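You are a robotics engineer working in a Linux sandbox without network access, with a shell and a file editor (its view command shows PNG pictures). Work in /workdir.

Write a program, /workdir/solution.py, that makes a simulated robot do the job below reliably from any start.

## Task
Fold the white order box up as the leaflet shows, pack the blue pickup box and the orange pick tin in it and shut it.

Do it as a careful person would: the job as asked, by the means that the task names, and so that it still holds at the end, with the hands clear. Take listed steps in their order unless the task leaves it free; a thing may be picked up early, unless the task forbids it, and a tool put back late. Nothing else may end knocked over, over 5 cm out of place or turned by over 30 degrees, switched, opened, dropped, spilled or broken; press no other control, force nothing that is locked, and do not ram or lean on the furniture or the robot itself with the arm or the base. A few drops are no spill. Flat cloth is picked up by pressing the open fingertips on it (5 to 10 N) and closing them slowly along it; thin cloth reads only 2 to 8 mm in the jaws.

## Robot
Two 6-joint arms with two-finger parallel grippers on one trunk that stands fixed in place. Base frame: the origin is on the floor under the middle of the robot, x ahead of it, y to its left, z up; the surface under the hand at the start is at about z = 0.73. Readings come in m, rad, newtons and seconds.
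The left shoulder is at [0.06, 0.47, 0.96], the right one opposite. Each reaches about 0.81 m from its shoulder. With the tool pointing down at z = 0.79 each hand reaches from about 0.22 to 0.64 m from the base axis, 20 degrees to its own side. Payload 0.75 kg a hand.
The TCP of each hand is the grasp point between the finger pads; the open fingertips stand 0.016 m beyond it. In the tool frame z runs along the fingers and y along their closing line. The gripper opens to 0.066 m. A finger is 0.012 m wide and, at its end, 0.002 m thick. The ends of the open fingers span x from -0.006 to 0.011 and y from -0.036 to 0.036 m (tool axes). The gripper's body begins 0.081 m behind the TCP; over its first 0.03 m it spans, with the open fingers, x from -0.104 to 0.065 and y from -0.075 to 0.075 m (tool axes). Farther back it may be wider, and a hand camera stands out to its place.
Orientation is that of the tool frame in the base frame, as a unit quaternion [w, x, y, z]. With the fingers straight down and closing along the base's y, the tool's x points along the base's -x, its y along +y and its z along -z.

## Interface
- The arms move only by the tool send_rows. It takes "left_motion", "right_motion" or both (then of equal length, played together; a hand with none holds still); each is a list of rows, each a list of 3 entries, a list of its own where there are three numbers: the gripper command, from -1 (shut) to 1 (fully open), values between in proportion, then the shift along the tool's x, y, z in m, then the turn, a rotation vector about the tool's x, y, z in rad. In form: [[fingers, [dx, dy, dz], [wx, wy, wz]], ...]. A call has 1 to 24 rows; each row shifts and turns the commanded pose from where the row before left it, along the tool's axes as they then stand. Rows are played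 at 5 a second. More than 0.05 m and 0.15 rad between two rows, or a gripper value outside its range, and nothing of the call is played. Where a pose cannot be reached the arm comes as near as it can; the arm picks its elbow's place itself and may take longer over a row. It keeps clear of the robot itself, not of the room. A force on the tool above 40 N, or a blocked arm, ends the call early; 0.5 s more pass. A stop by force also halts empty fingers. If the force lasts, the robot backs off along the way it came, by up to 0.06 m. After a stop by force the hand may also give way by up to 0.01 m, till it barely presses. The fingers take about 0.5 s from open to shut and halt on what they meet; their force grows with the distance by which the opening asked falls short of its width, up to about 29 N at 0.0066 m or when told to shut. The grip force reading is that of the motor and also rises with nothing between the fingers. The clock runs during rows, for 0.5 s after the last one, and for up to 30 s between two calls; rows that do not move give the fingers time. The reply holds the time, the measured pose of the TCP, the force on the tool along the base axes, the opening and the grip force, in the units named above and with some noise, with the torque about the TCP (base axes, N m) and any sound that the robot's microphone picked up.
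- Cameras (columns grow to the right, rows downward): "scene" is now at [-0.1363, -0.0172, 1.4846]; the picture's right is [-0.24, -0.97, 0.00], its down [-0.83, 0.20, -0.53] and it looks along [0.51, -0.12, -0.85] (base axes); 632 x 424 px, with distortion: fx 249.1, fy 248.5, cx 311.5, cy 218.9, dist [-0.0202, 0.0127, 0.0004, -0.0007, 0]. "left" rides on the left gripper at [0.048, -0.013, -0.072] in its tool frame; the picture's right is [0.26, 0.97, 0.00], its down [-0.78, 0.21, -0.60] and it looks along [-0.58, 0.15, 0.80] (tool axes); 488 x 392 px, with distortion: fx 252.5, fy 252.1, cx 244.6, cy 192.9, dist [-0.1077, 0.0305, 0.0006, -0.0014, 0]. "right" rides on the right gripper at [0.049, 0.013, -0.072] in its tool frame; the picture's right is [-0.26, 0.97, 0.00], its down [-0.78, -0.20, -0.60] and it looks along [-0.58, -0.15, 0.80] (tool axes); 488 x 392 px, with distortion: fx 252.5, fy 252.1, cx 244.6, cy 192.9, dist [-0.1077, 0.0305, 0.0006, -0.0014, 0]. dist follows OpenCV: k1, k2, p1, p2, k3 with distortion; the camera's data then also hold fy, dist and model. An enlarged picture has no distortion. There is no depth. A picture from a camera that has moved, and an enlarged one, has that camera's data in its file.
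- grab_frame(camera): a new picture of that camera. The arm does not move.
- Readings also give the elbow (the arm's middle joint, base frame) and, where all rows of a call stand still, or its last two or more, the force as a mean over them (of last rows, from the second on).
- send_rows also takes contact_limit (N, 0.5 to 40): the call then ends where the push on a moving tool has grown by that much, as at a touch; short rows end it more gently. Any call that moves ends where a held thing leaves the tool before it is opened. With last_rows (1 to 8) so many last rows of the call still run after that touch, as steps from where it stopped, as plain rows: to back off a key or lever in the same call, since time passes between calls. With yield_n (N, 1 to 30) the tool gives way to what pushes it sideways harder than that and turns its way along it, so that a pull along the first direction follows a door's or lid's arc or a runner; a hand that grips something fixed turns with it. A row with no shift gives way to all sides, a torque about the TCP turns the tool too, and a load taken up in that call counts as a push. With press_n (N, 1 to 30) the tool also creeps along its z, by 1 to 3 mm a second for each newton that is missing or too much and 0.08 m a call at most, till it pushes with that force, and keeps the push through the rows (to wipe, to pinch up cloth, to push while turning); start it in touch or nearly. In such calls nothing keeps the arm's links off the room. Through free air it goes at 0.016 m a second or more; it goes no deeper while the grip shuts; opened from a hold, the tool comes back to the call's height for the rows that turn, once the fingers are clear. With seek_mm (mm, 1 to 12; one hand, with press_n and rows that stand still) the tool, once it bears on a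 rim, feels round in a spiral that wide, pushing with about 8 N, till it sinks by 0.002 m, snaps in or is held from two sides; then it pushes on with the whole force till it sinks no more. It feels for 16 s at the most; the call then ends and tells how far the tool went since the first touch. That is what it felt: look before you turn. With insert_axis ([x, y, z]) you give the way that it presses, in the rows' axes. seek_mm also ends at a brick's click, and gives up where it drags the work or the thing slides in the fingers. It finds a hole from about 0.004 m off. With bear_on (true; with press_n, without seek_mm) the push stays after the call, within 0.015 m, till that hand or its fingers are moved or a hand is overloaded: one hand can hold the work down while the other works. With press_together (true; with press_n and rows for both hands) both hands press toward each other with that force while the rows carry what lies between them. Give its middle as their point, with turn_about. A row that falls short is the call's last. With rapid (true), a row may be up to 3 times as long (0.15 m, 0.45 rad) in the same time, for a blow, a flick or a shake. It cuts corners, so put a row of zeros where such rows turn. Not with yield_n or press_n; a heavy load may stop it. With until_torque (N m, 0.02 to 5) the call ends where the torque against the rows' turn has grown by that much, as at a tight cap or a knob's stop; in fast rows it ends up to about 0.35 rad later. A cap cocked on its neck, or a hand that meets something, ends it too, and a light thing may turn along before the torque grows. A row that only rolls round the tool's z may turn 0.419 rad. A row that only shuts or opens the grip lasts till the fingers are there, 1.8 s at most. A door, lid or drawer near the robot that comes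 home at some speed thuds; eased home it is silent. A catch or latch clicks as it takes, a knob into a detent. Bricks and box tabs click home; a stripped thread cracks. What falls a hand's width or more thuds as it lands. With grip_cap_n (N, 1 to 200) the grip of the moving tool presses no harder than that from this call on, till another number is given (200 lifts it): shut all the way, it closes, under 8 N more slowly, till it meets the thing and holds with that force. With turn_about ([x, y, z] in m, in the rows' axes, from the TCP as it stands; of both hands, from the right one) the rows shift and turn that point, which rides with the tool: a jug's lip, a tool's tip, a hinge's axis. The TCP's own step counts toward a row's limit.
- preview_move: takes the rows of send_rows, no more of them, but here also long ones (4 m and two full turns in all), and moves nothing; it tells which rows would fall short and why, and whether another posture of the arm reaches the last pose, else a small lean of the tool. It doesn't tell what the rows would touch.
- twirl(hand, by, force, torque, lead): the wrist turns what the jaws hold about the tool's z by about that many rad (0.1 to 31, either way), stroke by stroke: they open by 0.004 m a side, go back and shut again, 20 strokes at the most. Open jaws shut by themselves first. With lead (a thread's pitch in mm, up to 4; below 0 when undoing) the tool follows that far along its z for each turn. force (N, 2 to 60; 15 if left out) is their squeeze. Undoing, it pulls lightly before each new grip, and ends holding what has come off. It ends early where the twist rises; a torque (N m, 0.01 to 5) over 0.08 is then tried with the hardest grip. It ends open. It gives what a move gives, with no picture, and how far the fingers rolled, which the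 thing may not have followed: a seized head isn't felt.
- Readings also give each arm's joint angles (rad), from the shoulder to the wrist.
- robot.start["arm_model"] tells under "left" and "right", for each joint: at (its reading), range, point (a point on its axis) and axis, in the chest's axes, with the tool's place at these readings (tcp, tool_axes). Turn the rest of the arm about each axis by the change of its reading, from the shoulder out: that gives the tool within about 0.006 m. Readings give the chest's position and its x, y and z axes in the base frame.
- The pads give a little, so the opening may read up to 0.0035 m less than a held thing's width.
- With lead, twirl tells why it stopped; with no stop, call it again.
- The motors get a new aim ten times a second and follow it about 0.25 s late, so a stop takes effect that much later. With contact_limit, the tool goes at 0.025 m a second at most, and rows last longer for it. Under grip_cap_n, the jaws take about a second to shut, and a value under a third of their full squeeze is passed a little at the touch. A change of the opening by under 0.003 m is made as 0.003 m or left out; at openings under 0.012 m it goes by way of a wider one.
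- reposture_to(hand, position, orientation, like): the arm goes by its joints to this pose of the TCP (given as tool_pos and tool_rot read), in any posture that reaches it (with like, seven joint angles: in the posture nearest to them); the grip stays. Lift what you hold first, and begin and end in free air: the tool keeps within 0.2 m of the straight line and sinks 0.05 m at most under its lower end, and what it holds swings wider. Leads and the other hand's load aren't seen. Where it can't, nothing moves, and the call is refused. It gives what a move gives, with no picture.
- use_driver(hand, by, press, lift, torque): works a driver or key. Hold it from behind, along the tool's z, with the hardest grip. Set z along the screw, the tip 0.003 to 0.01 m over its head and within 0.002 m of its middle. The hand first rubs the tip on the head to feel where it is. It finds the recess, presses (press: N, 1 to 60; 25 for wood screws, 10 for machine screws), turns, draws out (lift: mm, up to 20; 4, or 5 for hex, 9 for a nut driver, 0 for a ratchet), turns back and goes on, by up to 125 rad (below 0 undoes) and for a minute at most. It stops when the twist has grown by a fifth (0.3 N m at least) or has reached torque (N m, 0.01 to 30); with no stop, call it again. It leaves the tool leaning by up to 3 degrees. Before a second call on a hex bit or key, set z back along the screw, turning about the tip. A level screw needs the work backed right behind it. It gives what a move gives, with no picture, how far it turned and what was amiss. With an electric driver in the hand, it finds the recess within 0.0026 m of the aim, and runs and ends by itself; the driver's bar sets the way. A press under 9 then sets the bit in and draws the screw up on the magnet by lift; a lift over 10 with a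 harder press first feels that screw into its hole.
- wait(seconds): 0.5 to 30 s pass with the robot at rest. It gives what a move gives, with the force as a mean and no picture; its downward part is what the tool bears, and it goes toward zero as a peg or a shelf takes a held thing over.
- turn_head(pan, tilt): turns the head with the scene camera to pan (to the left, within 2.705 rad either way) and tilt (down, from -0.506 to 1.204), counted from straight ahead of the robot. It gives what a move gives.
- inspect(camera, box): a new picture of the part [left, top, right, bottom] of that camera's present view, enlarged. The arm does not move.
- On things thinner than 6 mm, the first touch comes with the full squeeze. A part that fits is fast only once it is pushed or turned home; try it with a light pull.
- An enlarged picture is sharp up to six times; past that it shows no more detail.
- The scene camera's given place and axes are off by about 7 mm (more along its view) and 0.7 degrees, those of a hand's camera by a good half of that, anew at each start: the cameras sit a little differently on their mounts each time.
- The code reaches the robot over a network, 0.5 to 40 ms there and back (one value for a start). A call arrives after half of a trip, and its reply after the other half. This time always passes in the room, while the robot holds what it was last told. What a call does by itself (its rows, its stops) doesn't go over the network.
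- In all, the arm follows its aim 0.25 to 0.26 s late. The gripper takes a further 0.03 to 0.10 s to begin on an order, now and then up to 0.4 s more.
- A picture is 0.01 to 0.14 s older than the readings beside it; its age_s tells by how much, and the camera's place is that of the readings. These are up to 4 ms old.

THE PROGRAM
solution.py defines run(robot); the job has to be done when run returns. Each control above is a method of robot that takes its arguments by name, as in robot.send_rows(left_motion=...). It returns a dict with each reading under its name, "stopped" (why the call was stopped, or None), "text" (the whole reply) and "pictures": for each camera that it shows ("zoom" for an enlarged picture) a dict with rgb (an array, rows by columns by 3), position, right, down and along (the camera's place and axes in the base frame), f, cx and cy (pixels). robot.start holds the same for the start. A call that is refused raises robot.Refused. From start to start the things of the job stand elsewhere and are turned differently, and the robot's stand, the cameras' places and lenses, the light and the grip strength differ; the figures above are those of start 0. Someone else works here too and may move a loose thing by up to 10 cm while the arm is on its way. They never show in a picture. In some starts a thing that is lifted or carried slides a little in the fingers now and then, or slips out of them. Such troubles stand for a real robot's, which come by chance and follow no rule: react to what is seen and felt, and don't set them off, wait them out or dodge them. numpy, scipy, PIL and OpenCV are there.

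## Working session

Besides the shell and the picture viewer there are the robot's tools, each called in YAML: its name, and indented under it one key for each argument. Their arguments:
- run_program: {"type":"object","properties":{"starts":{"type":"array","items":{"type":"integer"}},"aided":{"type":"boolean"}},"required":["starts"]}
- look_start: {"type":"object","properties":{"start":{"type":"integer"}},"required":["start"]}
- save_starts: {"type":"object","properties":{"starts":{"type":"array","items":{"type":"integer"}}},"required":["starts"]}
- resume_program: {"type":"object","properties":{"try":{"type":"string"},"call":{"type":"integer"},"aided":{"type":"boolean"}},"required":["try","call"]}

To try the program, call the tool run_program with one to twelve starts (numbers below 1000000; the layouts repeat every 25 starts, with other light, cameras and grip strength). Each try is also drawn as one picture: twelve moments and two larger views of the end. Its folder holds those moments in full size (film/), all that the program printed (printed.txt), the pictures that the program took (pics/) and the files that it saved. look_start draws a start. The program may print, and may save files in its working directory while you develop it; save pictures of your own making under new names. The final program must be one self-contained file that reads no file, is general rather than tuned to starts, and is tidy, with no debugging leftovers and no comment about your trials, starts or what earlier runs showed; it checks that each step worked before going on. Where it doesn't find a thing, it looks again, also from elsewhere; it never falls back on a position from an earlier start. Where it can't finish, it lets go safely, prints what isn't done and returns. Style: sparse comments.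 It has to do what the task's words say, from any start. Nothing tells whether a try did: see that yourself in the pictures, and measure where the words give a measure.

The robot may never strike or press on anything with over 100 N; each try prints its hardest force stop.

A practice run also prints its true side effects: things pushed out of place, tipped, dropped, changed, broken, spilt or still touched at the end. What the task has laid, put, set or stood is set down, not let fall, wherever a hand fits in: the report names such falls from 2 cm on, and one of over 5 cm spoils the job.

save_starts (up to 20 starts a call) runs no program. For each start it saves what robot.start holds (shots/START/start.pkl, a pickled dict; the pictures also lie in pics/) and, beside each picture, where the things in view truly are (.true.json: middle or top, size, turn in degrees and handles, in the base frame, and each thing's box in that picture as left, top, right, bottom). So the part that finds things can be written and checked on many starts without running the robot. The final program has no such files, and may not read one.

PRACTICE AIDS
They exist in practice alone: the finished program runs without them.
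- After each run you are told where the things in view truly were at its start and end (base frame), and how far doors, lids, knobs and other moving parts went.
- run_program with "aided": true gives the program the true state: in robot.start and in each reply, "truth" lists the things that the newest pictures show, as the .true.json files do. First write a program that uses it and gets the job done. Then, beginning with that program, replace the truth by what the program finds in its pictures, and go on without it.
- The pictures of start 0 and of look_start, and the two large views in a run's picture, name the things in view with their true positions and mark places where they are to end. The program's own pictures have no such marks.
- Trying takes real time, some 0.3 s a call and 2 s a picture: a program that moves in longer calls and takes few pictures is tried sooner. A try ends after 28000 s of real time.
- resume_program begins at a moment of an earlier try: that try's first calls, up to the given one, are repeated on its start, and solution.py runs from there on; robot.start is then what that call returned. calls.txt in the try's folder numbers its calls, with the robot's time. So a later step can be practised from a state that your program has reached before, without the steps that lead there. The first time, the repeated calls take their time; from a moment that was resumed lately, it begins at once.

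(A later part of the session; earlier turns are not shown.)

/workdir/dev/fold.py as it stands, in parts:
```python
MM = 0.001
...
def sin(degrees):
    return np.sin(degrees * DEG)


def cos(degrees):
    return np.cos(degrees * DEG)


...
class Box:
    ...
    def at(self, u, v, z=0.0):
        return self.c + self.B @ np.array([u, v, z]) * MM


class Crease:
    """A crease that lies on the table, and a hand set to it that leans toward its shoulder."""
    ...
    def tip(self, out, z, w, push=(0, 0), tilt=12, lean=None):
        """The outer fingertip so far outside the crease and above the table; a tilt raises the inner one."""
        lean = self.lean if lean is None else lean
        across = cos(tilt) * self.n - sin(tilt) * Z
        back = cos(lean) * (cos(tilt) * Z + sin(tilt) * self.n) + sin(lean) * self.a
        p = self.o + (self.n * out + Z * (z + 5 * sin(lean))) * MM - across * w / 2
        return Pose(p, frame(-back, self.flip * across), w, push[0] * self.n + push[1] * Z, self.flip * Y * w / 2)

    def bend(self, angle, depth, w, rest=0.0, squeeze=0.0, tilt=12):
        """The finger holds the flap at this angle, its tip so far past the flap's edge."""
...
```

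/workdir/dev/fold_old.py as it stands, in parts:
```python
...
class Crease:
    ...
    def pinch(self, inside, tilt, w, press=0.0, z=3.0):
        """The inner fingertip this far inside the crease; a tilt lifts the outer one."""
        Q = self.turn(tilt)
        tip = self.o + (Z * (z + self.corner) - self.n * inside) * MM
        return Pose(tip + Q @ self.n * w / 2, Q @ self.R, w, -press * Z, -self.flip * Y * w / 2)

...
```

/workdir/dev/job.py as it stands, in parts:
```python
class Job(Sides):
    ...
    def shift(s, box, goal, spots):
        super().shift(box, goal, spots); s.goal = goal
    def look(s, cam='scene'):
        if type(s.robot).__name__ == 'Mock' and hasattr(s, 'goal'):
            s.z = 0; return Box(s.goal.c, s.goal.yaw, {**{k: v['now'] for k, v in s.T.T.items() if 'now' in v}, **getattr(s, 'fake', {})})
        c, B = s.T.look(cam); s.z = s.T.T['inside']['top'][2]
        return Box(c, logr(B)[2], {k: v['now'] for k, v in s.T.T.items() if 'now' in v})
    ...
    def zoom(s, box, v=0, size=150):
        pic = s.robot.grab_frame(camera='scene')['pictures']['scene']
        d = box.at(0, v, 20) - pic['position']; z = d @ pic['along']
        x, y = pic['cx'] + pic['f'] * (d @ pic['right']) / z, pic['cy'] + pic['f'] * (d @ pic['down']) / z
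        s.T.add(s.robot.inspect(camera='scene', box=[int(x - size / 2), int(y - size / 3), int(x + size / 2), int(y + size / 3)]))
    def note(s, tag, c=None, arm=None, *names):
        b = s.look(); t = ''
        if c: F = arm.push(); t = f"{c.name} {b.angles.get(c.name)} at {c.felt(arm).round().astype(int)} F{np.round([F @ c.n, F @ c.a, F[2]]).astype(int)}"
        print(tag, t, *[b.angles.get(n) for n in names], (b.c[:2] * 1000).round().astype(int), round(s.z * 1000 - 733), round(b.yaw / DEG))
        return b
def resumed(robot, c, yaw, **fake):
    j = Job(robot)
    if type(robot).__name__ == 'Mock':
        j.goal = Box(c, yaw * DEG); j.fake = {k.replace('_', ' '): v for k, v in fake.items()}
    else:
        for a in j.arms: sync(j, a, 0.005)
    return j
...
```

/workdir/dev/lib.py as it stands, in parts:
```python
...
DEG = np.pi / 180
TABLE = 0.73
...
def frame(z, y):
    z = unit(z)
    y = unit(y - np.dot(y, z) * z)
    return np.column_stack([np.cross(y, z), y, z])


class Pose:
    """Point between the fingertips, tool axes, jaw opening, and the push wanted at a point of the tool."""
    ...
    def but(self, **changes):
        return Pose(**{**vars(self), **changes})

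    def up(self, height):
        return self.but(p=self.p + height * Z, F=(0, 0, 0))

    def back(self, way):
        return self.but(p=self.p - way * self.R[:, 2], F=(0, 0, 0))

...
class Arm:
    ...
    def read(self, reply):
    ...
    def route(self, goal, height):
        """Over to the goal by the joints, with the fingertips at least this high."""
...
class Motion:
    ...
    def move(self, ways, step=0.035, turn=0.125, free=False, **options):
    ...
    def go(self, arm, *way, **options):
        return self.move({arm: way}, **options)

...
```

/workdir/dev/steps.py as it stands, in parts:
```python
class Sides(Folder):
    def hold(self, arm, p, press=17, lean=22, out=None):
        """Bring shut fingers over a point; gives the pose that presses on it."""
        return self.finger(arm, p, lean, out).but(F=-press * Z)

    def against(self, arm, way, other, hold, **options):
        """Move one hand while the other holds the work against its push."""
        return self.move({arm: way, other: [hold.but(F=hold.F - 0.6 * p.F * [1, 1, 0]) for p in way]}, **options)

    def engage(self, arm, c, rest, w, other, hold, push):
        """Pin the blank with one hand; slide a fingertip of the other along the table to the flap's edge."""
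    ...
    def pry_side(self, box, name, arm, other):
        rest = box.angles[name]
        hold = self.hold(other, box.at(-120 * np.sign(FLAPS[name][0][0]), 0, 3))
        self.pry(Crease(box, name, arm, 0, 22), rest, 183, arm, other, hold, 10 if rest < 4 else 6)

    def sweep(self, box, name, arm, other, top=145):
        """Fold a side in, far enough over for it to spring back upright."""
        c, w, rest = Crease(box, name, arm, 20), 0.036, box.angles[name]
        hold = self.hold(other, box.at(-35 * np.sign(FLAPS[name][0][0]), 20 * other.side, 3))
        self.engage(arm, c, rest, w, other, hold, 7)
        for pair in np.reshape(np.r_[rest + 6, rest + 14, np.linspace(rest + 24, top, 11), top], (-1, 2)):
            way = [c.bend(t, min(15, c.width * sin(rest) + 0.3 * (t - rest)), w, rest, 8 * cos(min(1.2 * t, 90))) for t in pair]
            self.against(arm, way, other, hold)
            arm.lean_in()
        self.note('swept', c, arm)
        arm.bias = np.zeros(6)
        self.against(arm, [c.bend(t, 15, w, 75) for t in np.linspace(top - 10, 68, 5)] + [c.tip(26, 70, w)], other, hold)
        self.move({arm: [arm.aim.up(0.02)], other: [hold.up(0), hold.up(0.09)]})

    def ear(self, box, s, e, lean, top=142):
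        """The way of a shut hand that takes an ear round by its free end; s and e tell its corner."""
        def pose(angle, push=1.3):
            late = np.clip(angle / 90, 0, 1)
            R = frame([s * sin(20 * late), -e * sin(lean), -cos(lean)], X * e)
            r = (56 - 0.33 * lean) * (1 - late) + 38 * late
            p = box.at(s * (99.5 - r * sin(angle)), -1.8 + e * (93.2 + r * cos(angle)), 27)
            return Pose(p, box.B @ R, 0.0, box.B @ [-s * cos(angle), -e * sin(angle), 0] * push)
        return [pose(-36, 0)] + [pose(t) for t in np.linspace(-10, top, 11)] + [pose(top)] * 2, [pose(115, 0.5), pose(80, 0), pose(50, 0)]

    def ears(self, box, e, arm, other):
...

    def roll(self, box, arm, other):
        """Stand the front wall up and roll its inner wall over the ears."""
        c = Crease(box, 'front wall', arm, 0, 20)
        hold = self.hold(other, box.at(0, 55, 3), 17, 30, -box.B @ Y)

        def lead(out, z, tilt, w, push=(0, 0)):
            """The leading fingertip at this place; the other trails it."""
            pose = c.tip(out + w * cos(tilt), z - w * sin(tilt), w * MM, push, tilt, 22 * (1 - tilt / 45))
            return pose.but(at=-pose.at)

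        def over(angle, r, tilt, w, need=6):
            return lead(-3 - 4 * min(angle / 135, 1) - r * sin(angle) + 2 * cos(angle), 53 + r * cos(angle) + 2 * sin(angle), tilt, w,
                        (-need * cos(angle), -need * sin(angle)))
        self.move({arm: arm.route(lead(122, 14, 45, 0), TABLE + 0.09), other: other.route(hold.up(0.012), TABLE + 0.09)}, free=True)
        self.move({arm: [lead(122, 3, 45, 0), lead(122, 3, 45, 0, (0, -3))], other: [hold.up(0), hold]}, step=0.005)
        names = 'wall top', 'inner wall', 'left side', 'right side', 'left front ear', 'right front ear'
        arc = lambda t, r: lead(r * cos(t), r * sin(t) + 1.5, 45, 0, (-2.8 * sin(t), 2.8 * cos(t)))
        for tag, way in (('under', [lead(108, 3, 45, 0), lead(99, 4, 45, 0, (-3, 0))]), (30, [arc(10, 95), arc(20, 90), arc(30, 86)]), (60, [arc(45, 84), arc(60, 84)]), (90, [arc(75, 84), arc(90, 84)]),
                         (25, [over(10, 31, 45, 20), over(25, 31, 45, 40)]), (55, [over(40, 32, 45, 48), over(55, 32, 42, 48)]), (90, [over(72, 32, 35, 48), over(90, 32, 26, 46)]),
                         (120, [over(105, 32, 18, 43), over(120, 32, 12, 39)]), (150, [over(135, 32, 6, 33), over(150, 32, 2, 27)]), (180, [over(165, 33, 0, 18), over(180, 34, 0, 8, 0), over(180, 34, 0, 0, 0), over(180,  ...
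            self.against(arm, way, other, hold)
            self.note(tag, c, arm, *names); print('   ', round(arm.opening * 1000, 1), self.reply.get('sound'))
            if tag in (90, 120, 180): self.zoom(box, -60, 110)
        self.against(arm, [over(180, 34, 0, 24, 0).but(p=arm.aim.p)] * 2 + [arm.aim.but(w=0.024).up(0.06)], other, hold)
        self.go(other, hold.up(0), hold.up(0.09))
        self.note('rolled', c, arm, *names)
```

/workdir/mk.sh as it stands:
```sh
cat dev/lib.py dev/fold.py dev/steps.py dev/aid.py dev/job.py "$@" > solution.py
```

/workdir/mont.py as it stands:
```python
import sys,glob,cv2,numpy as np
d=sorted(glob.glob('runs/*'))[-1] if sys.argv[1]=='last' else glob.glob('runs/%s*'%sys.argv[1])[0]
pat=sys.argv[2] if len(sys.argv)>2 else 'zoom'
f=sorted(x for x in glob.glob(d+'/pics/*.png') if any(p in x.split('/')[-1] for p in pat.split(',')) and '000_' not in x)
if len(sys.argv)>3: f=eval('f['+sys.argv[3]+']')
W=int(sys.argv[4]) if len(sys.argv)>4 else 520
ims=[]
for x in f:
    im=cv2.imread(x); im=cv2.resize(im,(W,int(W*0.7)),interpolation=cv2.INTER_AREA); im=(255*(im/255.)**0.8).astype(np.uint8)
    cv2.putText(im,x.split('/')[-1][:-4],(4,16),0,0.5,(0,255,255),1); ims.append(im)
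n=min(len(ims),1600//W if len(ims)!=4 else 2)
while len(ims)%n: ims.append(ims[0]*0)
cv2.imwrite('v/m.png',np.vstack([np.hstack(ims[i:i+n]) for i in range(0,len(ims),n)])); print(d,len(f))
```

```bash
cd /workdir
python - <<'E'
import re
s=open('dev/steps.py').read()
old=s[s.index("        self.note('swept', c, arm)"):s.index("    def ear(")]
new='''        self.note('swept', c, arm, *ears)
        arm.bias = np.zeros(6)
        for t, push in ((148, 13), (158, 19), (166, 25), (170, 29)):
            pose = c.bend(t, 0, w)
            r = 42
            pose = c.tip(r * cos(t) + 1.5 * sin(t), r * sin(t) + 1.5 - 1.5 * cos(t), w, (-push * sin(t), push * cos(t)))
            self.against(arm, [pose, pose], other, hold)
            self.note(t, c, arm, *ears)
        self.against(arm, [c.bend(t, 10, w, 90) for t in np.linspace(155, 80, 6)] + [c.tip(20, 70, w)], other, hold)
        self.move({arm: [arm.aim.up(0.02)], other: [hold.up(0), hold.up(0.09)]})
        self.note('rest', c, arm, *ears)

'''
s=s.replace(old,new)
s=s.replace("def sweep(self, box, name, arm, other, top=145):","def sweep(self, box, name, arm, other, top=135):")
s=s.replace("        self.engage(arm, c, rest, w, other, hold, 7)\n","        ears = [name.replace('side', end + ' ear') for end in ('front', 'back')]\n        self.engage(arm, c, rest, w, other, hold, 7)\n")
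open('dev/steps.py','w').write(s)
E
cat > dev/h1.py <<'E'
@guarded
def run(robot):
    j = Job(robot); box = j.look()
    spots = ([(0, 230), (30, 170), (40, 120)], [(0, -170), (-40, -170), (0, -125)])
    j.shift(box, Box((0.42, 0.10), 8 * DEG), spots)
    S = lambda: j.note('rest', None, None, 'left side', 'right side')
    j.pry_side(j.look(), 'left side', j.right, j.left)
    j.pry_side(S(), 'right side', j.left, j.right)
    j.sweep(S(), 'right side', j.left, j.right)
    j.sweep(S(), 'left side', j.right, j.left)
    j.zoom(S())
E
sh mk.sh dev/h1.py; python mock.py 10 | grep -E "UNR|TOO|Err|FAIL"; python mock.py 3 | grep -E "UNR|TOO|Err|FAIL"
```

```text
UNREACH right 6 ['pry_side:335', 'pry:323', 'engage:314'] [0.29  0.072 0.745] reach 0.509 plate -0.003 [ 1.2  0.9  1.3  0.1  0.5 -0.6]
UNR HANDS 8 ['pry_side:335', 'pry:326'] 0.029
UNREACH right 14 ['pry_side:335', 'pry:323', 'engage:314'] [0.292 0.063 0.725] reach 0.520 plate -0.003 [ 1.2  0.9  1.3 -0.   0.6  0. ]
UNREACH right 18 ['pry_side:335', 'pry:329'] [0.288 0.053 0.71 ] reach 0.519 plate -0.006 [1.2 0.9 1.3 0.  0.6 0. ]
UNR HANDS 24 ['sweep:345'] 0.022
UNR HANDS 28 ['sweep:345'] 0.029
UNR HANDS 29 ['sweep:345'] 0.025
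UNR HANDS 30 ['sweep:345'] 0.022
UNR HANDS 31 ['sweep:353'] 0.009
UNR HANDS 32 ['sweep:353'] 0.003
UNR HANDS 33 ['sweep:353'] 0.009
UNR HANDS 34 ['sweep:353'] 0.004
UNR HANDS 35 ['sweep:355'] 0.015
UNR HANDS 36 ['sweep:356'] 0.028
UNREACH right 39 ['sweep:342', 'engage:314'] [0.287 0.054 0.758] reach 0.469 plate -0.004 [ 1.1  0.8  1.6  0.5  0.3 -1.1]
UNR HANDS 47 ['sweep:345'] 0.03
UNR HANDS 48 ['sweep:353'] 0.028
UNR HANDS 49 ['sweep:353'] 0.013
UNR HANDS 50 ['sweep:353'] 0.024
UNR HANDS 51 ['sweep:353'] 0.026
UNR HANDS 52 ['sweep:355'] 0.029
UNR HANDS 53 ['sweep:356'] 0.029
UNREACH right 6 ['pry_side:335', 'pry:323', 'engage:314'] [0.29  0.072 0.745] reach 0.509 plate -0.004 [ 1.2  0.9  1.3  0.1  0.5 -0.6]
UNREACH right 14 ['pry_side:335', 'pry:323', 'engage:314'] [0.292 0.063 0.725] reach 0.520 plate -0.004 [ 1.2  0.9  1.3 -0.   0.6  0. ]
UNREACH right 18 ['pry_side:335', 'pry:329'] [0.288 0.053 0.71 ] reach 0.518 plate -0.006 [1.2 0.9 1.3 0.  0.6 0. ]
UNR HANDS 24 ['sweep:345'] 0.022
UNR HANDS 28 ['sweep:345'] 0.029
UNR HANDS 29 ['sweep:345'] 0.025
UNR HANDS 30 ['sweep:345'] 0.022
UNR HANDS 31 ['sweep:353'] 0.009
UNR HANDS 32 ['sweep:353'] 0.003
UNR HANDS 33 ['sweep:353'] 0.009
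UNR HANDS 34 ['sweep:353'] 0.004
UNR HANDS 35 ['sweep:355'] 0.015
UNR HANDS 36 ['sweep:356'] 0.028
UNREACH right 39 ['sweep:342', 'engage:314'] [0.287 0.054 0.758] reach 0.469 plate -0.004 [ 1.1  0.8  1.6  0.5  0.3 -1.1]
UNR HANDS 47 ['sweep:345'] 0.03
UNR HANDS 48 ['sweep:353'] 0.028
UNR HANDS 49 ['sweep:353'] 0.013
UNR HANDS 50 ['sweep:353'] 0.024
UNR HANDS 51 ['sweep:353'] 0.027
UNR HANDS 52 ['sweep:355'] 0.029
UNR HANDS 53 ['sweep:356'] 0.029
```

```bash
cd /workdir; sed -i 's/Crease(box, name, arm, 20), 0.036/Crease(box, name, arm, 25), 0.036/; s/box.at(-35 \* np.sign(FLAPS\[name\]\[0\]\[0\]), 20 \* other.side, 3))/box.at(-40 * np.sign(FLAPS[name][0][0]), 40 * other.side, 3), 17, 28)/' dev/steps.py; sed -i 's/Box((0.42, 0.10), 8/Box((0.425, 0.10), 8/' dev/h1.py; sh mk.sh dev/h1.py; python mock.py 10 | grep -E "UNR|TOO|Err|FAIL"
```

```text
UNR HANDS 31 ['sweep:353'] 0.022
UNR HANDS 32 ['sweep:353'] 0.022
UNR HANDS 33 ['sweep:353'] 0.012
UNR HANDS 34 ['sweep:353'] 0.015
UNR HANDS 35 ['sweep:355'] 0.03
UNREACH left 39 ['sweep:342', 'engage:314'] [0.455 0.148 0.755] reach 0.416 plate 0.118 [-0.7  0.6  1.8  0.   0.2 -0. ]
UNREACH right 39 ['sweep:342', 'engage:314'] [0.289 0.043 0.739] reach 0.466 plate -0.004 [ 1.1  0.8  1.6  0.5  0.3 -1.2]
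UNREACH left 53 ['sweep:356'] [0.452 0.156 0.745] reach 0.414 plate 0.119 [-0.7  0.7  1.8  0.   0.2 -0. ]
```

```bash
cd /workdir; sed -i 's/Crease(box, name, arm, 25), 0.036/Crease(box, name, arm, 20), 0.036/; s/40 \* other.side, 3), 17, 28)/45 * other.side, 3), 17, 28, -other.side * box.B @ Y)/' dev/steps.py;  sed -i 's/Box((0.425, 0.10), 8/Box((0.428, 0.10), 8/' dev/h1.py; sh mk.sh dev/h1.py; python mock.py 10 | grep -E "UNR|TOO|Err|FAIL"
```

```text
UNR HANDS 8 ['pry_side:335', 'pry:326'] 0.029
UNR HANDS 31 ['sweep:353'] 0.015
UNR HANDS 32 ['sweep:353'] 0.017
UNR HANDS 33 ['sweep:353'] 0.012
UNR HANDS 34 ['sweep:353'] 0.011
UNR HANDS 35 ['sweep:355'] 0.016
```

run_program:
  starts: [10]
  aided: true

```text
start 10: the program ran to its end; ended at 29 s after 30 calls; force stops 0; side effects: none; picture: runs/043_start10/film.png
truly, at the start (base frame, m): white order box middle [0.447, 0.113, 0.731], turned 2.0 degrees; blue pickup box middle [0.499, -0.257, 0.749], turned -179.0 degrees; white order box inside top [0.447, 0.115, 0.733], turned 2.0 degrees; orange pick tin middle [0.501, -0.17, 0.747], turned 173.0 degrees; white order box left side middle [0.33, 0.109, 0.731], turned to 0.0 degrees (shut 90.0, open 0.0); white order box inner wall middle [0.453, -0.065, 0.731], turned to 0.0 degrees (shut 90.0, open 0.0); order board middle [0.5, -0.215, 0.734], turned 178.0 degrees; white order box wall top middle [0.452, -0.037, 0.731], turned to -0.0 degrees (shut 90.0, open 0.0); white order box left front ear middle [0.335, -0.013, 0.731], turned to -0.0 degrees (shut 90.0, open 0.0); white order box left back ear middle [0.326, 0.23, 0.731], turned to 0.0 degrees (shut 90.0, open 0.0); white order box front wall middle [0.451, -0.009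, 0.731], turned to -0.0 degrees (shut 90.0, open 0.0); white order box back wall middle [0.443, 0.235, 0.731], turned to -0.0 degrees (shut 90.0, open 0.0); white order box right front ear middle [0.568, -0.005, 0.731], turned to -0.0 degrees (shut 90.0, open 0.0); white order box left lid wing middle [0.332, 0.351, 0.731], turned to 0.0 degrees (shut 90.0, open 0.0); white order box right side middle [0.564, 0.117, 0.731], turned to 0.0 degrees (shut 90.0, open 0.0); white order box lid middle [0.438, 0.351, 0.731], turned to 0.0 degrees (shut 90.0, open 0.0)
truly, at the end (base frame, m): white order box middle [0.432, 0.1, 0.732], turned 5.0 degrees; blue pickup box middle [0.499, -0.257, 0.749], turned -179.0 degrees; white order box inside top [0.432, 0.102, 0.733], turned 5.0 degrees; orange pick tin middle [0.501, -0.17, 0.747], turned 173.0 degrees; white order box left side middle [0.316, 0.09, 0.732], turned to 0.9 degrees (shut 90.0, open 0.0); white order box right side middle [0.548, 0.111, 0.735], turned to 8.9 degrees (shut 90.0, open 0.0); white order box right back ear middle [0.537, 0.231, 0.736], turned to 0.4 degrees (shut 90.0, open 0.0); white order box left front ear middle [0.327, -0.032, 0.732], turned to -0.0 degrees (shut 90.0, open 0.0); white order box left back ear middle [0.306, 0.211, 0.732], turned to -0.0 degrees (shut 90.0, open 0.0); white order box right front ear middle [0.559, -0.011, 0.735], turned to 0.1 degrees (shut 90.0, open 0.0); white order box front wall middle [0.443, -0.021, 0.732], turned to 0.8 degrees (shut 90.0, open 0.0); white order box back wall middle [0.422, 0.222, 0.732], turned to -0.0 degrees (shut 90.0, open 0.0); order box leaflet middle [0.756, 0.132, 0.863], turned -100.0 degrees; white order box wall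 top middle [0.446, -0.049, 0.732], turned to -0.0 degrees (shut 90.0, open 0.0); white order box inner wall middle [0.448, -0.077, 0.733], turned to 0.0 degrees (shut 90.0, open 0.0); white order box right lid wing middle [0.517, 0.35, 0.732], turned to 1.4 degrees (shut 90.0, open 0.0)
truly, parts that move: white order box left side turns from 90 (shut) to 0 (open) degrees: 0 at the start, 0 to 8.1 on the way, 0.9 at the end; white order box inner wall turns from 90 (shut) to 0 (open) degrees: 0 at the start, 0 to 0 on the way, 0 at the end; white order box wall top turns from 90 (shut) to 0 (open) degrees: -0 at the start, -0 to -0 on the way, -0 at the end; white order box left front ear turns from 90 (shut) to 0 (open) degrees: -0 at the start, -0 to -0 on the way, -0 at the end; white order box left back ear turns from 90 (shut) to 0 (open) degrees: 0 at the start, 0 to 0 on the way, -0 at the end; white order box front wall turns from 90 (shut) to 0 (open) degrees: -0 at the start, -0 to 2.2 on the way, 0.8 at the end; white order box back wall turns from 90 (shut) to 0 (open) degrees: -0 at the start, -0 to 10 on the way, -0 at the end; white order box right front ear turns from 90 (shut) to 0 (open) degrees: -0 at the start, -0 to 0.1 on the way, 0.1 at the end
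engaged left side -0.0 at [52  1] F[-8  3  2] [431 102] 0 5
pried left side 8.1 at [  8 132] F[-9 -1 -8] -0.0 0.0 [446 104] 50 5
rest  0.9 8.9 [432 102] 0 5
FAILED left hand would fall short: row 3 (row 3: joint 2 at its end (1 is at the shoulder); short by 0.006 m and 0.0 rad; no clear posture reaches the last pose from here; it does with the tool turned by [0.035, -0.244, 0.105] rad about  ['run:494', 'pry_side:335', 'pry:323', 'engage:313']
```

```bash
cd /workdir; grep -n grab runs/037_start10/calls.txt | cut -d: -f2 | tr '\n' ';' | cut -c1-700; echo; head -12 runs/037_start10/printed.txt; cat > dev/h2.py <<'E'
@guarded
def run(robot):
    j = resumed(robot, (0.422, 0.10), 7, left_side=9, right_side=12)
    S = lambda: j.note('rest', None, None, 'left side', 'right side')
    j.sweep(S(), 'right side', j.left, j.right)
    j.sweep(S(), 'left side', j.right, j.left)
    j.zoom(S())
E
sh mk.sh dev/h2.py; python mock.py 10 | grep -E "UNR|TOO|Err|FAIL"; sed -n 1,200p mock.py
```

```text
1 0.1 s grab_frame;8 8.4 s grab_frame;17 16.6 s grab_frame;20 19.4 s grab_frame;27 24.7 s grab_frame;36 32.2 s grab_frame;39 35.0 s grab_frame;46 40.0 s grab_frame;55 46.7 s grab_frame;70 53.8 s grab_frame;75 58.0 s grab_frame;84 66.0 s grab_frame;99 72.9 s grab_frame;104 77.1 s grab_frame;111 86.7 s grab_frame;118 95.3 s grab_frame;121 96.9 s grab_frame;

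engaged left side -0.0 at [52  1] F[-10   0  -1] [422 101] 0 6
pried left side 7.1 at [  9 132] F[-10  -2  -9] -0.0 0.0 [438 103] 50 6
rest  1.0 9.1 [424 100] 0 6
engaged right side 9.1 at [48 -1] F[-2 -4 -7] [424 101] 0 6
pried right side 23.6 at [ -3 135] F[-4  0 -2] -0.0 0.0 [409  99] 50 6
rest  8.9 13.0 [425 102] 0 6
engaged right side 11.9 at [45 -1] F[-5 -2 -6] [425 102] 0 6
swept right side 135.9 at [-27  25] F[ -2  -3 -11] [423 102] 0 7
rest  8.9 71.2 [422 102] 0 7
engaged left side 8.8 at [52  1] F[-9 -2 -5] [422 102] 0 7
swept left side 141.1 at [-27  22] F[-6 -5 -9] [423 103] 0 7
rest  73.5 71.1 [423 103] 0 7
UNR HANDS 1 ['sweep:342', 'engage:312'] 0.02
UNR HANDS 12 ['sweep:353'] 0.018
UNR HANDS 13 ['sweep:353'] 0.014
UNR HANDS 14 ['sweep:353'] 0.014
UNR HANDS 15 ['sweep:353'] 0.016
UNR HANDS 16 ['sweep:355'] 0.019
UNREACH right 20 ['sweep:342', 'engage:314'] [0.289 0.055 0.757] reach 0.470 plate -0.003 [ 1.1  0.8  1.6  0.4  0.3 -1. ]
import sys,pickle,json,runpy,copy,numpy as np
sys.path.insert(0,'dev'); import lib
SEEN=set()
import traceback
def where(): return [f'{f.name}:{f.lineno}' for f in traceback.extract_stack() if 'solution' in f.filename and f.name not in('move','go','against','run','travel')]
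DENSE=np.array([[x,y,z] for xs,y0,zs in (((-22,0,22),75,(-97,-124)),((48,65),22,(-86,-108)),((-50,-77,-104),30,(-121,-156)),((-35,0,35),35,(-150,-183,-216,-250)),((-15,15),20,(-40,)),((0,),2,(0,))) for x in xs for y in np.linspace(-y0,y0,2+y0//20) for z in zs])/1000
class Mock:
    class Refused(Exception): pass
    def __init__(s,n):
        s.start=pickle.load(open(f'shots/{n}/start.pkl','rb')); T={}
        for c in ['scene','left','right']:
            for x in json.load(open(f'shots/{n}/pics/000_{c}.true.json'))['things']: T[x['name']]=x
        s.start['truth']=list(T.values()); s.r=copy.deepcopy(s.start); s.A={h:lib.Arm(h,s.start) for h in('left','right')}; s.n=0
        for a in s.A.values(): a.c=(a.tip-0.016*a.R[:,2],a.R)
    def send_rows(s,**kw):
        s.n+=1
        for i in range(max(len(v) for k,v in kw.items() if 'motion' in k)):
            for h,a in s.A.items():
                if h+'_motion' not in kw: continue
                p,R=a.c; g,d,w=kw[h+'_motion'][i]
                if np.linalg.norm(d)>0.05 or np.linalg.norm(w)>0.15: print('TOOFAR',h,s.n,np.round(d,3),np.round(w,3))
                p=p+R@d; R=R@lib.rotv(w); s.r[h+'_opening']=(g+1)*0.033
                P=lib.Pose(p+0.016*R[:,2],R); q,re=a.ik(P.p,P.R)
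                if (a.room([P])<-0.15 and (re>0.6 or q[1]>1.2 or q[4]<0.15 or re<0.59)) and (h,s.n) not in SEEN:
                    SEEN.add((h,s.n)); hull=P.p+lib.HULL@P.R.T
                    print('UNREACH',h,s.n,where(),p.round(3),'reach %.3f plate %.3f'%(re,np.maximum(hull[:,0]-0.205,hull[:,2]-0.84).min()),q.round(1))
                a.c=(p,R); s.r[h+'_tool_pos']=list(p); s.r[h+'_tool_rot']=list(np.roll(lib.Rot.from_matrix(R).as_quat(),1))
            A,B=[a.c[0]+(DENSE+[0,0,0.016])@a.c[1].T for a in s.A.values()]
            gap=np.linalg.norm(A[:,None]-B[None],axis=2).min()
            if gap<0.03 and ('g',s.n) not in SEEN: SEEN.add(('g',s.n)); print('UNR HANDS',s.n,where(),round(gap,3))
        return copy.copy(s.r)
    def preview_move(s,**kw): return {"text":"ok"}
    def __getattr__(s,k):
        def f(**kw):
            r=copy.copy(s.r); r['pictures']=dict(r['pictures'],zoom=r['pictures']['scene']); return r
        return f
Mock.dummy=1
runpy.run_path('solution.py')['run'](Mock(int(sys.argv[1])))
```

```bash
cd /workdir; sed -i 's/45 \* other.side, 3), 17, 28,/60 * other.side, 3), 17, 28,/' dev/steps.py; sed -i 's/(0.422, 0.10), 7/(0.425, 0.102), 6/' dev/h2.py; sh mk.sh dev/h2.py; python mock.py 10 | grep -E "UNR|TOO|Err|FAIL"
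```

```text
UNR HANDS 1 ['sweep:342', 'engage:312'] 0.025
UNR HANDS 12 ['sweep:353'] 0.03
UNR HANDS 13 ['sweep:353'] 0.021
UNR HANDS 14 ['sweep:353'] 0.02
UNR HANDS 15 ['sweep:353'] 0.025
UNR HANDS 16 ['sweep:355'] 0.024
UNREACH right 20 ['sweep:342', 'engage:314'] [0.288 0.056 0.743] reach 0.475 plate -0.007 [ 1.1  0.8  1.5  0.4  0.3 -1. ]
```

resume_program:
  try: "037_start10"
  call: 46
  aided: true

```text
start 10: the program ran to its end; ended at 61 s after 38 calls; force stops 1, the hardest at 40 N; side effects: wj box is still touched; wj box right side is still touched; picture: runs/044_start10/film.png
truly, at the start (base frame, m): white order box middle [0.447, 0.113, 0.731], turned 2.0 degrees; blue pickup box middle [0.499, -0.257, 0.749], turned -179.0 degrees; white order box inside top [0.447, 0.115, 0.733], turned 2.0 degrees; orange pick tin middle [0.501, -0.17, 0.747], turned 173.0 degrees; white order box left side middle [0.33, 0.109, 0.731], turned to 0.0 degrees (shut 90.0, open 0.0); white order box inner wall middle [0.453, -0.065, 0.731], turned to 0.0 degrees (shut 90.0, open 0.0); order board middle [0.5, -0.215, 0.734], turned 178.0 degrees; white order box wall top middle [0.452, -0.037, 0.731], turned to -0.0 degrees (shut 90.0, open 0.0); white order box left front ear middle [0.335, -0.013, 0.731], turned to -0.0 degrees (shut 90.0, open 0.0); white order box left back ear middle [0.326, 0.23, 0.731], turned to 0.0 degrees (shut 90.0, open 0.0); white order box front wall middle [0.451, -0.009, 0.731], turned to -0.0 degrees (shut 90.0, open 0.0); white order box back wall middle [0.443, 0.235, 0.731], turned to -0.0 degrees (shut 90.0, open 0.0); white order box right front ear middle [0.568, -0.005, 0.731], turned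 to -0.0 degrees (shut 90.0, open 0.0); white order box left lid wing middle [0.332, 0.351, 0.731], turned to 0.0 degrees (shut 90.0, open 0.0); white order box right side middle [0.564, 0.117, 0.731], turned to 0.0 degrees (shut 90.0, open 0.0); white order box lid middle [0.438, 0.351, 0.731], turned to 0.0 degrees (shut 90.0, open 0.0)
truly, at the end (base frame, m): white order box middle [0.417, 0.104, 0.731], turned 11.0 degrees; blue pickup box middle [0.499, -0.257, 0.749], turned -179.0 degrees; white order box inside top [0.417, 0.106, 0.733], turned 11.0 degrees; orange pick tin middle [0.501, -0.17, 0.747], turned 173.0 degrees; white order box right side middle [0.484, 0.116, 0.741], turned to 158.6 degrees (shut 90.0, open 0.0); white order box front wall middle [0.44, -0.016, 0.732], turned to 0.3 degrees (shut 90.0, open 0.0); white order box right back ear middle [0.476, 0.217, 0.766], turned to -74.1 degrees (shut 90.0, open 0.0); white order box wall top middle [0.445, -0.044, 0.732], turned to -0.0 degrees (shut 90.0, open 0.0); white order box left front ear middle [0.326, -0.038, 0.735], turned to 0.1 degrees (shut 90.0, open 0.0); white order box left side middle [0.303, 0.083, 0.735], turned to 8.9 degrees (shut 90.0, open 0.0); white order box back wall middle [0.395, 0.224, 0.732], turned to 0.0 degrees (shut 90.0, open 0.0); white order box inner wall middle [0.45, -0.071, 0.732], turned to 0.0 degrees (shut 90.0, open 0.0); white order box right front ear middle [0.513, 0.019, 0.767], turned to -74.2 degrees (shut 90.0, open 0.0); white order box left back ear middle [0.281, 0.202, 0.735], turned to 0.1 degrees (shut 90.0, open 0.0); white order box lid middle [0.374, 0.338, 0.732], turned to -0.1 degrees (shut 90.0, open 0.0); white order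 box right lid wing middle [0.478, 0.361, 0.732], turned to 1.4 degrees (shut 90.0, open 0.0)
truly, parts that move: white order box left side turns from 90 (shut) to 0 (open) degrees: 0 at the start, 0 to 32.6 on the way, 8.9 at the end; white order box inner wall turns from 90 (shut) to 0 (open) degrees: 0 at the start, 0 to 0 on the way, 0 at the end; white order box wall top turns from 90 (shut) to 0 (open) degrees: -0 at the start, -0 to -0 on the way, -0 at the end; white order box left front ear turns from 90 (shut) to 0 (open) degrees: -0 at the start, -0 to 0.1 on the way, 0.1 at the end; white order box left back ear turns from 90 (shut) to 0 (open) degrees: 0 at the start, 0 to 0.1 on the way, 0.1 at the end; white order box front wall turns from 90 (shut) to 0 (open) degrees: -0 at the start, -0 to 2 on the way, 0.3 at the end; white order box back wall turns from 90 (shut) to 0 (open) degrees: -0 at the start, -0 to 10 on the way, 0 at the end; white order box right front ear turns from 90 (shut) to 0 (open) degrees: -0 at the start, -78.7 to 0.1 on the way, -74.2 at the end
rest  8.9 13.0 [425 102] 0 6
engaged right side 12.5 at [45 -1] F[-5 -3 -7] [425 103] 0 6
swept right side 129.9 at [-27  29] F[ 0 -4 -9] -0.3 0.3 [421 104] 0 8
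148 right side 140.0 at [-37  25] F[ -4  -3 -13] -9.9 -9.8 [417 105] 0 10
158 right side 148.1 at [-40  21] F[ -4  -4 -25] -29.7 -29.6 [417 106] 0 10
166 right side 161.3 at [-44  13] F[ -2  -2 -25] -78.6 -78.5 [417 106] 0 10
FAILED stopped in row 3 (left hand): the force on the tool passed its limit at 40 N (the readings are from after the stop); the commanded pose is now the measured one ['run:491', 'sweep:353', 'against:306']
```

```bash
cd /workdir
python - <<'E'
s=open('dev/steps.py').read()
old=s[s.index("        self.note('swept', c, arm, *ears)"):s.index("    def ear(")]
new='''        self.note('swept', c, arm)
        arm.bias = np.zeros(6)
        self.against(arm, [c.bend(t, 15, w, 75) for t in np.linspace(top - 10, 68, 5)] + [c.tip(26, 70, w)], other, hold)
        self.move({arm: [arm.aim.up(0.02)], other: [hold.up(0), hold.up(0.09)]})

'''
s=s.replace(old,new).replace("other, top=135):","other, top=142):").replace("        ears = [name.replace('side', end + ' ear') for end in ('front', 'back')]\n","")
s=s[:s.index("    def roll(")]+'''    def astride(self, box, s, v):
        """Jaws over a side wall, their tips at its foot, leaning so that shutting them sets it upright."""
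        z = np.array([s * sin(10), -sin(30), -cos(30)])
        return Pose(box.at(s * 93, v, 6.5), frame(box.B @ z, box.B @ X), 0.0)

    def upright(self, arm, pose):
        self.go(arm, pose.but(w=0.06).up(0.004), step=0.015)
        self.go(arm, *[pose.up(0.002).but(w=w) for w in (0.04, 0.02, 0, 0, 0, 0)], grip_cap_n=8)

    def roll(self, box, arm, other):
        """Stand the front wall up and roll its inner wall over the ears."""
        c = Crease(box, 'front wall', arm, 15, 20)
        names = 'wall top', 'inner wall', 'left side', 'right side', 'left front ear', 'right front ear'

        def lead(out, z, tilt, w, push=(0, 0)):
            """The leading fingertip at this place; the other trails it."""
            pose = c.tip(out + w * cos(tilt), z - w * sin(tilt), w * MM, push, tilt, 22 * (1 - tilt / 45))
            return pose.but(at=-pose.at)

        def over(angle, r, tilt, w, need=7, back=0):
            return lead(back - 3 - 4 * min(angle / 135, 1) - r * sin(angle) + 2 * cos(angle), 53 + r * cos(angle) + 2 * sin(angle), tilt, w,
                        (-need * cos(angle), -need * sin(angle)))

        def say(tag):
            self.note(tag, c, arm, *names); print('   ', round(arm.opening * 1000, 1), round(other.opening * 1000, 1), other.squeeze, self.reply.get('sound'))
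        near, far = self.astride(box, -1, 35), self.astride(box, 1, 10)
        self.move({arm: arm.route(lead(122, 14, 45, 0), TABLE + 0.09), other: other.route(near.but(w=0.06).back(0.065), TABLE + 0.09)}, free=True)
        self.upright(other, near)
        hold = near.but(F=-17 * Z)
        self.move({arm: [lead(122, 3, 45, 0), lead(122, 3, 45, 0, (0, -3))], other: [near, hold]}, step=0.005)
        arc = lambda t, r: lead(r * cos(t), r * sin(t) + 1.5, 45, 0, (-2.8 * sin(t), 2.8 * cos(t)))
        for tag, way in (('under', [lead(108, 3, 45, 0), lead(99, 4, 45, 0, (-3, 0))]), (90, [arc(10, 95), arc(20, 90), arc(30, 86), arc(45, 84), arc(60, 84), arc(75, 84), arc(90, 84)]),
                         (40, [over(10, 33, 45, 20), over(25, 34, 45, 40), over(40, 35, 45, 50)]), (75, [over(55, 35, 42, 56), over(75, 35, 35, 56)]), ('back', [over(80, 35, 30, 56, 9, 4)] * 2)):
            self.against(arm, way, other, hold)
            say(tag)
        self.go(other, near, *[near.up(0.002).but(w=w) for w in (0.03, 0.06, 0.06)], near.but(w=0.06).back(0.07))
        say('let go')
        self.go(other, *other.route(far.but(w=0.06).back(0.065), TABLE + 0.065), free=True)
        self.upright(other, far)
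        say('far'); self.zoom(box, -60, 110)
        for tag, way in ((90, [over(85, 35, 26, 50), over(92, 34, 24, 46)]), (120, [over(105, 33, 18, 43), over(120, 32, 12, 39)]), (150, [over(135, 32, 6, 33), over(150, 32, 2, 27)]),
                         (180, [over(165, 33, 0, 18), over(180, 34, 0, 8, 0), over(180, 34, 0, 0, 0), over(180, 34, 0, 0, 0)])):
            self.go(arm, *way)
            say(tag)
        self.zoom(box, -60, 110)
        self.go(arm, *[arm.aim.but(w=0.03)] * 3)
        say('open')
        self.go(arm, arm.aim.up(0.07))
        self.go(other, *[far.up(0.002).but(w=w) for w in (0.03, 0.06, 0.06)], far.but(w=0.06).back(0.08), grip_cap_n=200)
        say('rolled'); self.zoom(box, -60, 110)
'''
open('dev/steps.py','w').write(s)
E
grep -n grab runs/042_start10/calls.txt | cut -d: -f2 | tr '\n' ';' | cut -c1-700; cat > dev/h3.py <<'E'
@guarded
def run(robot):
    j = resumed(robot, (0.402, 0.102), 2)
    j.roll(j.note('rest', None, None, 'front wall', 'wall top', 'inner wall'), j.right, j.left)
E
sh mk.sh dev/h3.py; python mock.py 10 | grep -E "UNR|TOO|Err|FAIL"; head -20 runs/042_start10/calls.txt | tr '\n' ';'; sed -n 150,200p runs/042_start10/calls.txt | tr '\n' ';'
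```

```text
1 0.1 s grab_frame;8 8.4 s grab_frame;17 16.6 s grab_frame;20 19.4 s grab_frame;27 24.7 s grab_frame;36 32.2 s grab_frame;39 35.0 s grab_frame;46 40.0 s grab_frame;55 46.7 s grab_frame;70 53.8 s grab_frame;75 58.0 s grab_frame;84 66.0 s grab_frame;99 72.9 s grab_frame;104 77.1 s grab_frame;113 88.3 s grab_frame;120 96.9 s grab_frame;123 98.5 s grab_frame;128 104.3 s grab_frame;131 105.9 s grab_frame;134 108.0 s grab_frame;141 115.6 s grab_frame;144 117.3 s grab_frame;149 123.5 s grab_frame;152 125.1 s grab_frame;157 128.7 s grab_frame;164 135.0 s grab_frame;167 137.4 s grab_frame;172 142.9 s grab_frame;179 150.3 s grab_frame;182 151.5 s grab_frame;185 152.5 s grab_frame;188 153.6 s grab_fram
TOOFAR right 19 [-0.021  0.003 -0.046] [-0.022 -0.013  0.007]
1 0.1 s grab_frame;2 0.1 s preview_move;3 3.2 s send_rows;4 3.3 s preview_move;5 7.4 s send_rows;6 7.5 s preview_move;7 8.4 s send_rows;8 8.4 s grab_frame;9 8.5 s preview_move;10 12.0 s send_rows;11 12.1 s preview_move;12 13.2 s send_rows;13 13.2 s preview_move;14 15.4 s send_rows;15 15.4 s preview_move;16 16.6 s send_rows;17 16.6 s grab_frame;18 16.6 s preview_move;19 19.4 s send_rows;20 19.4 s grab_frame;150 123.6 s preview_move;151 125.1 s send_rows;152 125.1 s grab_frame;153 125.2 s preview_move;154 127.1 s send_rows;155 127.9 s reposture_to;156 128.7 s reposture_to;157 128.7 s grab_frame;158 128.7 s preview_move;159 130.9 s send_rows;160 130.9 s preview_move;161 132.7 s send_rows;162 132.7 s preview_move;163 134.9 s send_rows;164 135.0 s grab_frame;165 135.0 s preview_move;166 137.4 s send_rows;167 137.4 s grab_frame;168 137.4 s preview_move;169 140.8 s send_rows;170 140.8 s preview_move;171 142.9 s send_rows;172 142.9 s grab_frame;173 142.9 s preview_move;174 147.1 s send_rows;175 147.1 s preview_move;176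 149.3 s send_rows;177 149.3 s preview_move;178 150.2 s send_rows;179 150.3 s grab_frame;180 150.3 s preview_move;181 151.4 s send_rows;182 151.5 s grab_frame;183 151.5 s preview_move;184 152.5 s send_rows;185 152.5 s grab_frame;186 152.5 s preview_move;187 153.6 s send_rows;188 153.6 s grab_frame;189 153.7 s grab_frame;190 153.7 s inspect;191 153.7 s preview_move;192 154.7 s send_rows;193 154.7 s grab_frame;194 154.7 s preview_move;195 155.7 s send_rows;196 155.7 s grab_frame;197 155.8 s preview_move;198 157.1 s send_rows;199 157.1 s grab_frame;200 157.2 s grab_frame;
```

```bash
cd /workdir; sed -i 's/self.go(arm, arm.aim.up(0.07))/self.go(arm, arm.aim.up(0.07), step=0.02)/' dev/steps.py; sh mk.sh dev/h3.py; python mock.py 10 | grep -E "UNR|TOO|Err|FAIL"
```

```text
(no output)
```

resume_program:
  try: "042_start10"
  call: 172
  aided: true

```text
start 10: the program ran to its end; ended at 194 s after 62 calls; force stops 0; side effects: none; picture: runs/045_start10/film.png
truly, at the start (base frame, m): white order box middle [0.447, 0.113, 0.731], turned 2.0 degrees; blue pickup box middle [0.499, -0.257, 0.749], turned -179.0 degrees; white order box inside top [0.447, 0.115, 0.733], turned 2.0 degrees; orange pick tin middle [0.501, -0.17, 0.747], turned 173.0 degrees; white order box left side middle [0.33, 0.109, 0.731], turned to 0.0 degrees (shut 90.0, open 0.0); white order box inner wall middle [0.453, -0.065, 0.731], turned to 0.0 degrees (shut 90.0, open 0.0); order board middle [0.5, -0.215, 0.734], turned 178.0 degrees; white order box wall top middle [0.452, -0.037, 0.731], turned to -0.0 degrees (shut 90.0, open 0.0); white order box left front ear middle [0.335, -0.013, 0.731], turned to -0.0 degrees (shut 90.0, open 0.0); white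 order box left back ear middle [0.326, 0.23, 0.731], turned to 0.0 degrees (shut 90.0, open 0.0); white order box front wall middle [0.451, -0.009, 0.731], turned to -0.0 degrees (shut 90.0, open 0.0); white order box back wall middle [0.443, 0.235, 0.731], turned to -0.0 degrees (shut 90.0, open 0.0); white order box right front ear middle [0.568, -0.005, 0.731], turned to -0.0 degrees (shut 90.0, open 0.0); white order box left lid wing middle [0.332, 0.351, 0.731], turned to 0.0 degrees (shut 90.0, open 0.0); white order box right side middle [0.564, 0.117, 0.731], turned to 0.0 degrees (shut 90.0, open 0.0); white order box lid middle [0.438, 0.351, 0.731], turned to 0.0 degrees (shut 90.0, open 0.0)
truly, at the end (base frame, m): white order box middle [0.361, 0.127, 0.732], turned -26.0 degrees; blue pickup box middle [0.499, -0.257, 0.749], turned -179.0 degrees; white order box inside top [0.362, 0.128, 0.733], turned -26.0 degrees; orange pick tin middle [0.501, -0.17, 0.747], turned 173.0 degrees; white order box right back ear middle [0.483, 0.184, 0.767], turned to 66.6 degrees (shut 90.0, open 0.0); white order box right front ear middle [0.391, 0.0, 0.768], turned to 73.8 degrees (shut 90.0, open 0.0); white order box inner wall middle [0.312, 0.024, 0.794], turned to 32.0 degrees (shut 90.0, open 0.0); white order box wall top middle [0.305, 0.01, 0.772], turned to 49.4 degrees (shut 90.0, open 0.0); white order box front wall middle [0.312, 0.024, 0.75], turned to 47.3 degrees (shut 90.0, open 0.0); white order box right side middle [0.457, 0.081, 0.752], turned to 55.4 degrees (shut 90.0, open 0.0); white order box back wall middle [0.414, 0.236, 0.732], turned to -0.0 degrees (shut 90.0, open 0.0); white order box left front ear middle [0.255, 0.069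, 0.764], turned to 80.0 degrees (shut 90.0, open 0.0); white order box left back ear middle [0.34, 0.253, 0.763], turned to 67.0 degrees (shut 90.0, open 0.0); white order box right lid wing middle [0.563, 0.298, 0.732], turned to 1.4 degrees (shut 90.0, open 0.0); white order box lid middle [0.465, 0.341, 0.731], turned to 0.0 degrees (shut 90.0, open 0.0); white order box left side middle [0.273, 0.17, 0.756], turned to 73.6 degrees (shut 90.0, open 0.0)
truly, parts that move: white order box left side turns from 90 (shut) to 0 (open) degrees: 0 at the start, 0 to 92.1 on the way, 73.6 at the end; white order box inner wall turns from 90 (shut) to 0 (open) degrees: 0 at the start, 0 to 65.9 on the way, 32 at the end; white order box wall top turns from 90 (shut) to 0 (open) degrees: -0 at the start, -0 to 97.7 on the way, 49.4 at the end; white order box left front ear turns from 90 (shut) to 0 (open) degrees: -0 at the start, -0 to 99 on the way, 80 at the end; white order box left back ear turns from 90 (shut) to 0 (open) degrees: 0 at the start, 0 to 78.7 on the way, 67 at the end; white order box front wall turns from 90 (shut) to 0 (open) degrees: -0 at the start, -0.1 to 90.9 on the way, 47.3 at the end; white order box back wall turns from 90 (shut) to 0 (open) degrees: -0 at the start, -2.8 to 0.4 on the way, -0 at the end; white order box right front ear turns from 90 (shut) to 0 (open) degrees: -0 at the start, -0 to 123.8 on the way, 73.8 at the end
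rest  7.9 1.3 0.0 [402 102] 0 2
under front wall 1.5 at [107  -2] F[-6  0 -1] 1.0 0.2 91.8 66.6 79.7 73.1 [407  95] 0 1
    0.0 4.0 7.5 None
90 front wall 81.2 at [ 0 80] F[-1  1 -4] 18.8 10.3 91.9 66.5 89.4 85.6 [409  98] 0 2
    0.0 4.3 6.2 None
40 front wall 90.1 at [ 5 40] F[-1  1 -3] 34.0 18.0 92.0 67.0 89.7 103.6 [409  98] 0 2
    50.3 4.3 6.0 None
75 front wall 90.6 at [ 7 23] F[-1 -1 -6] 64.7 18.8 92.0 80.1 90.0 122.9 [409  98] 0 2
    57.0 4.3 5.3 None
back front wall 89.5 at [11 26] F[ 1  0 -8] 66.1 19.7 92.0 80.9 90.0 122.6 [409  98] 0 2
    57.3 4.3 5.3 None
let go front wall 90.5 at [13 27] F[ -3  -1 -11] 67.3 18.4 88.2 82.0 90.0 123.8 [415  93] 0 -1
    56.7 59.5 0.1 None
far front wall 84.7 at [14 28] F[-1  0 -6] 70.9 17.7 85.8 82.0 88.9 110.4 [432  86] 0 -15
    56.5 19.5 4.8 None
90 front wall 90.9 at [ 7 31] F[-1 -1 -8] 69.2 23.1 85.9 86.5 99.0 117.7 [432  86] 0 -15
    48.9 9.7 4.7 None
120 front wall 89.6 at [16 15] F[2 0 0] 97.7 52.1 90.1 90.6 89.8 89.6 [431  86] 0 -15
    39.9 0.0 17.4 None
150 front wall 89.5 at [10 18] F[5 0 0] 97.5 60.6 90.0 90.8 89.6 89.6 [432  84] 0 -15
    27.9 0.0 17.3 None
180 front wall 88.8 at [10 18] F[-2 -1  0] 94.5 65.8 89.7 90.8 89.5 89.6 [432  83] 0 -15
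    25.0 0.0 17.3 None
open front wall 88.7 at [11 15] F[2 1 2] 93.2 64.8 89.5 90.8 89.5 89.6 [432  83] 0 -14
    30.4 0.0 17.1 None
rolled front wall 47.3 at [11 82] F[2 2 9] 49.4 32.0 73.6 55.4 80.0 73.8 [362 128] 0 -26
    30.7 60.3 0.1 None
```

```bash
cd /workdir; python mont.py last zoom 0:6 520
```

```text
runs/045_start10 3
```

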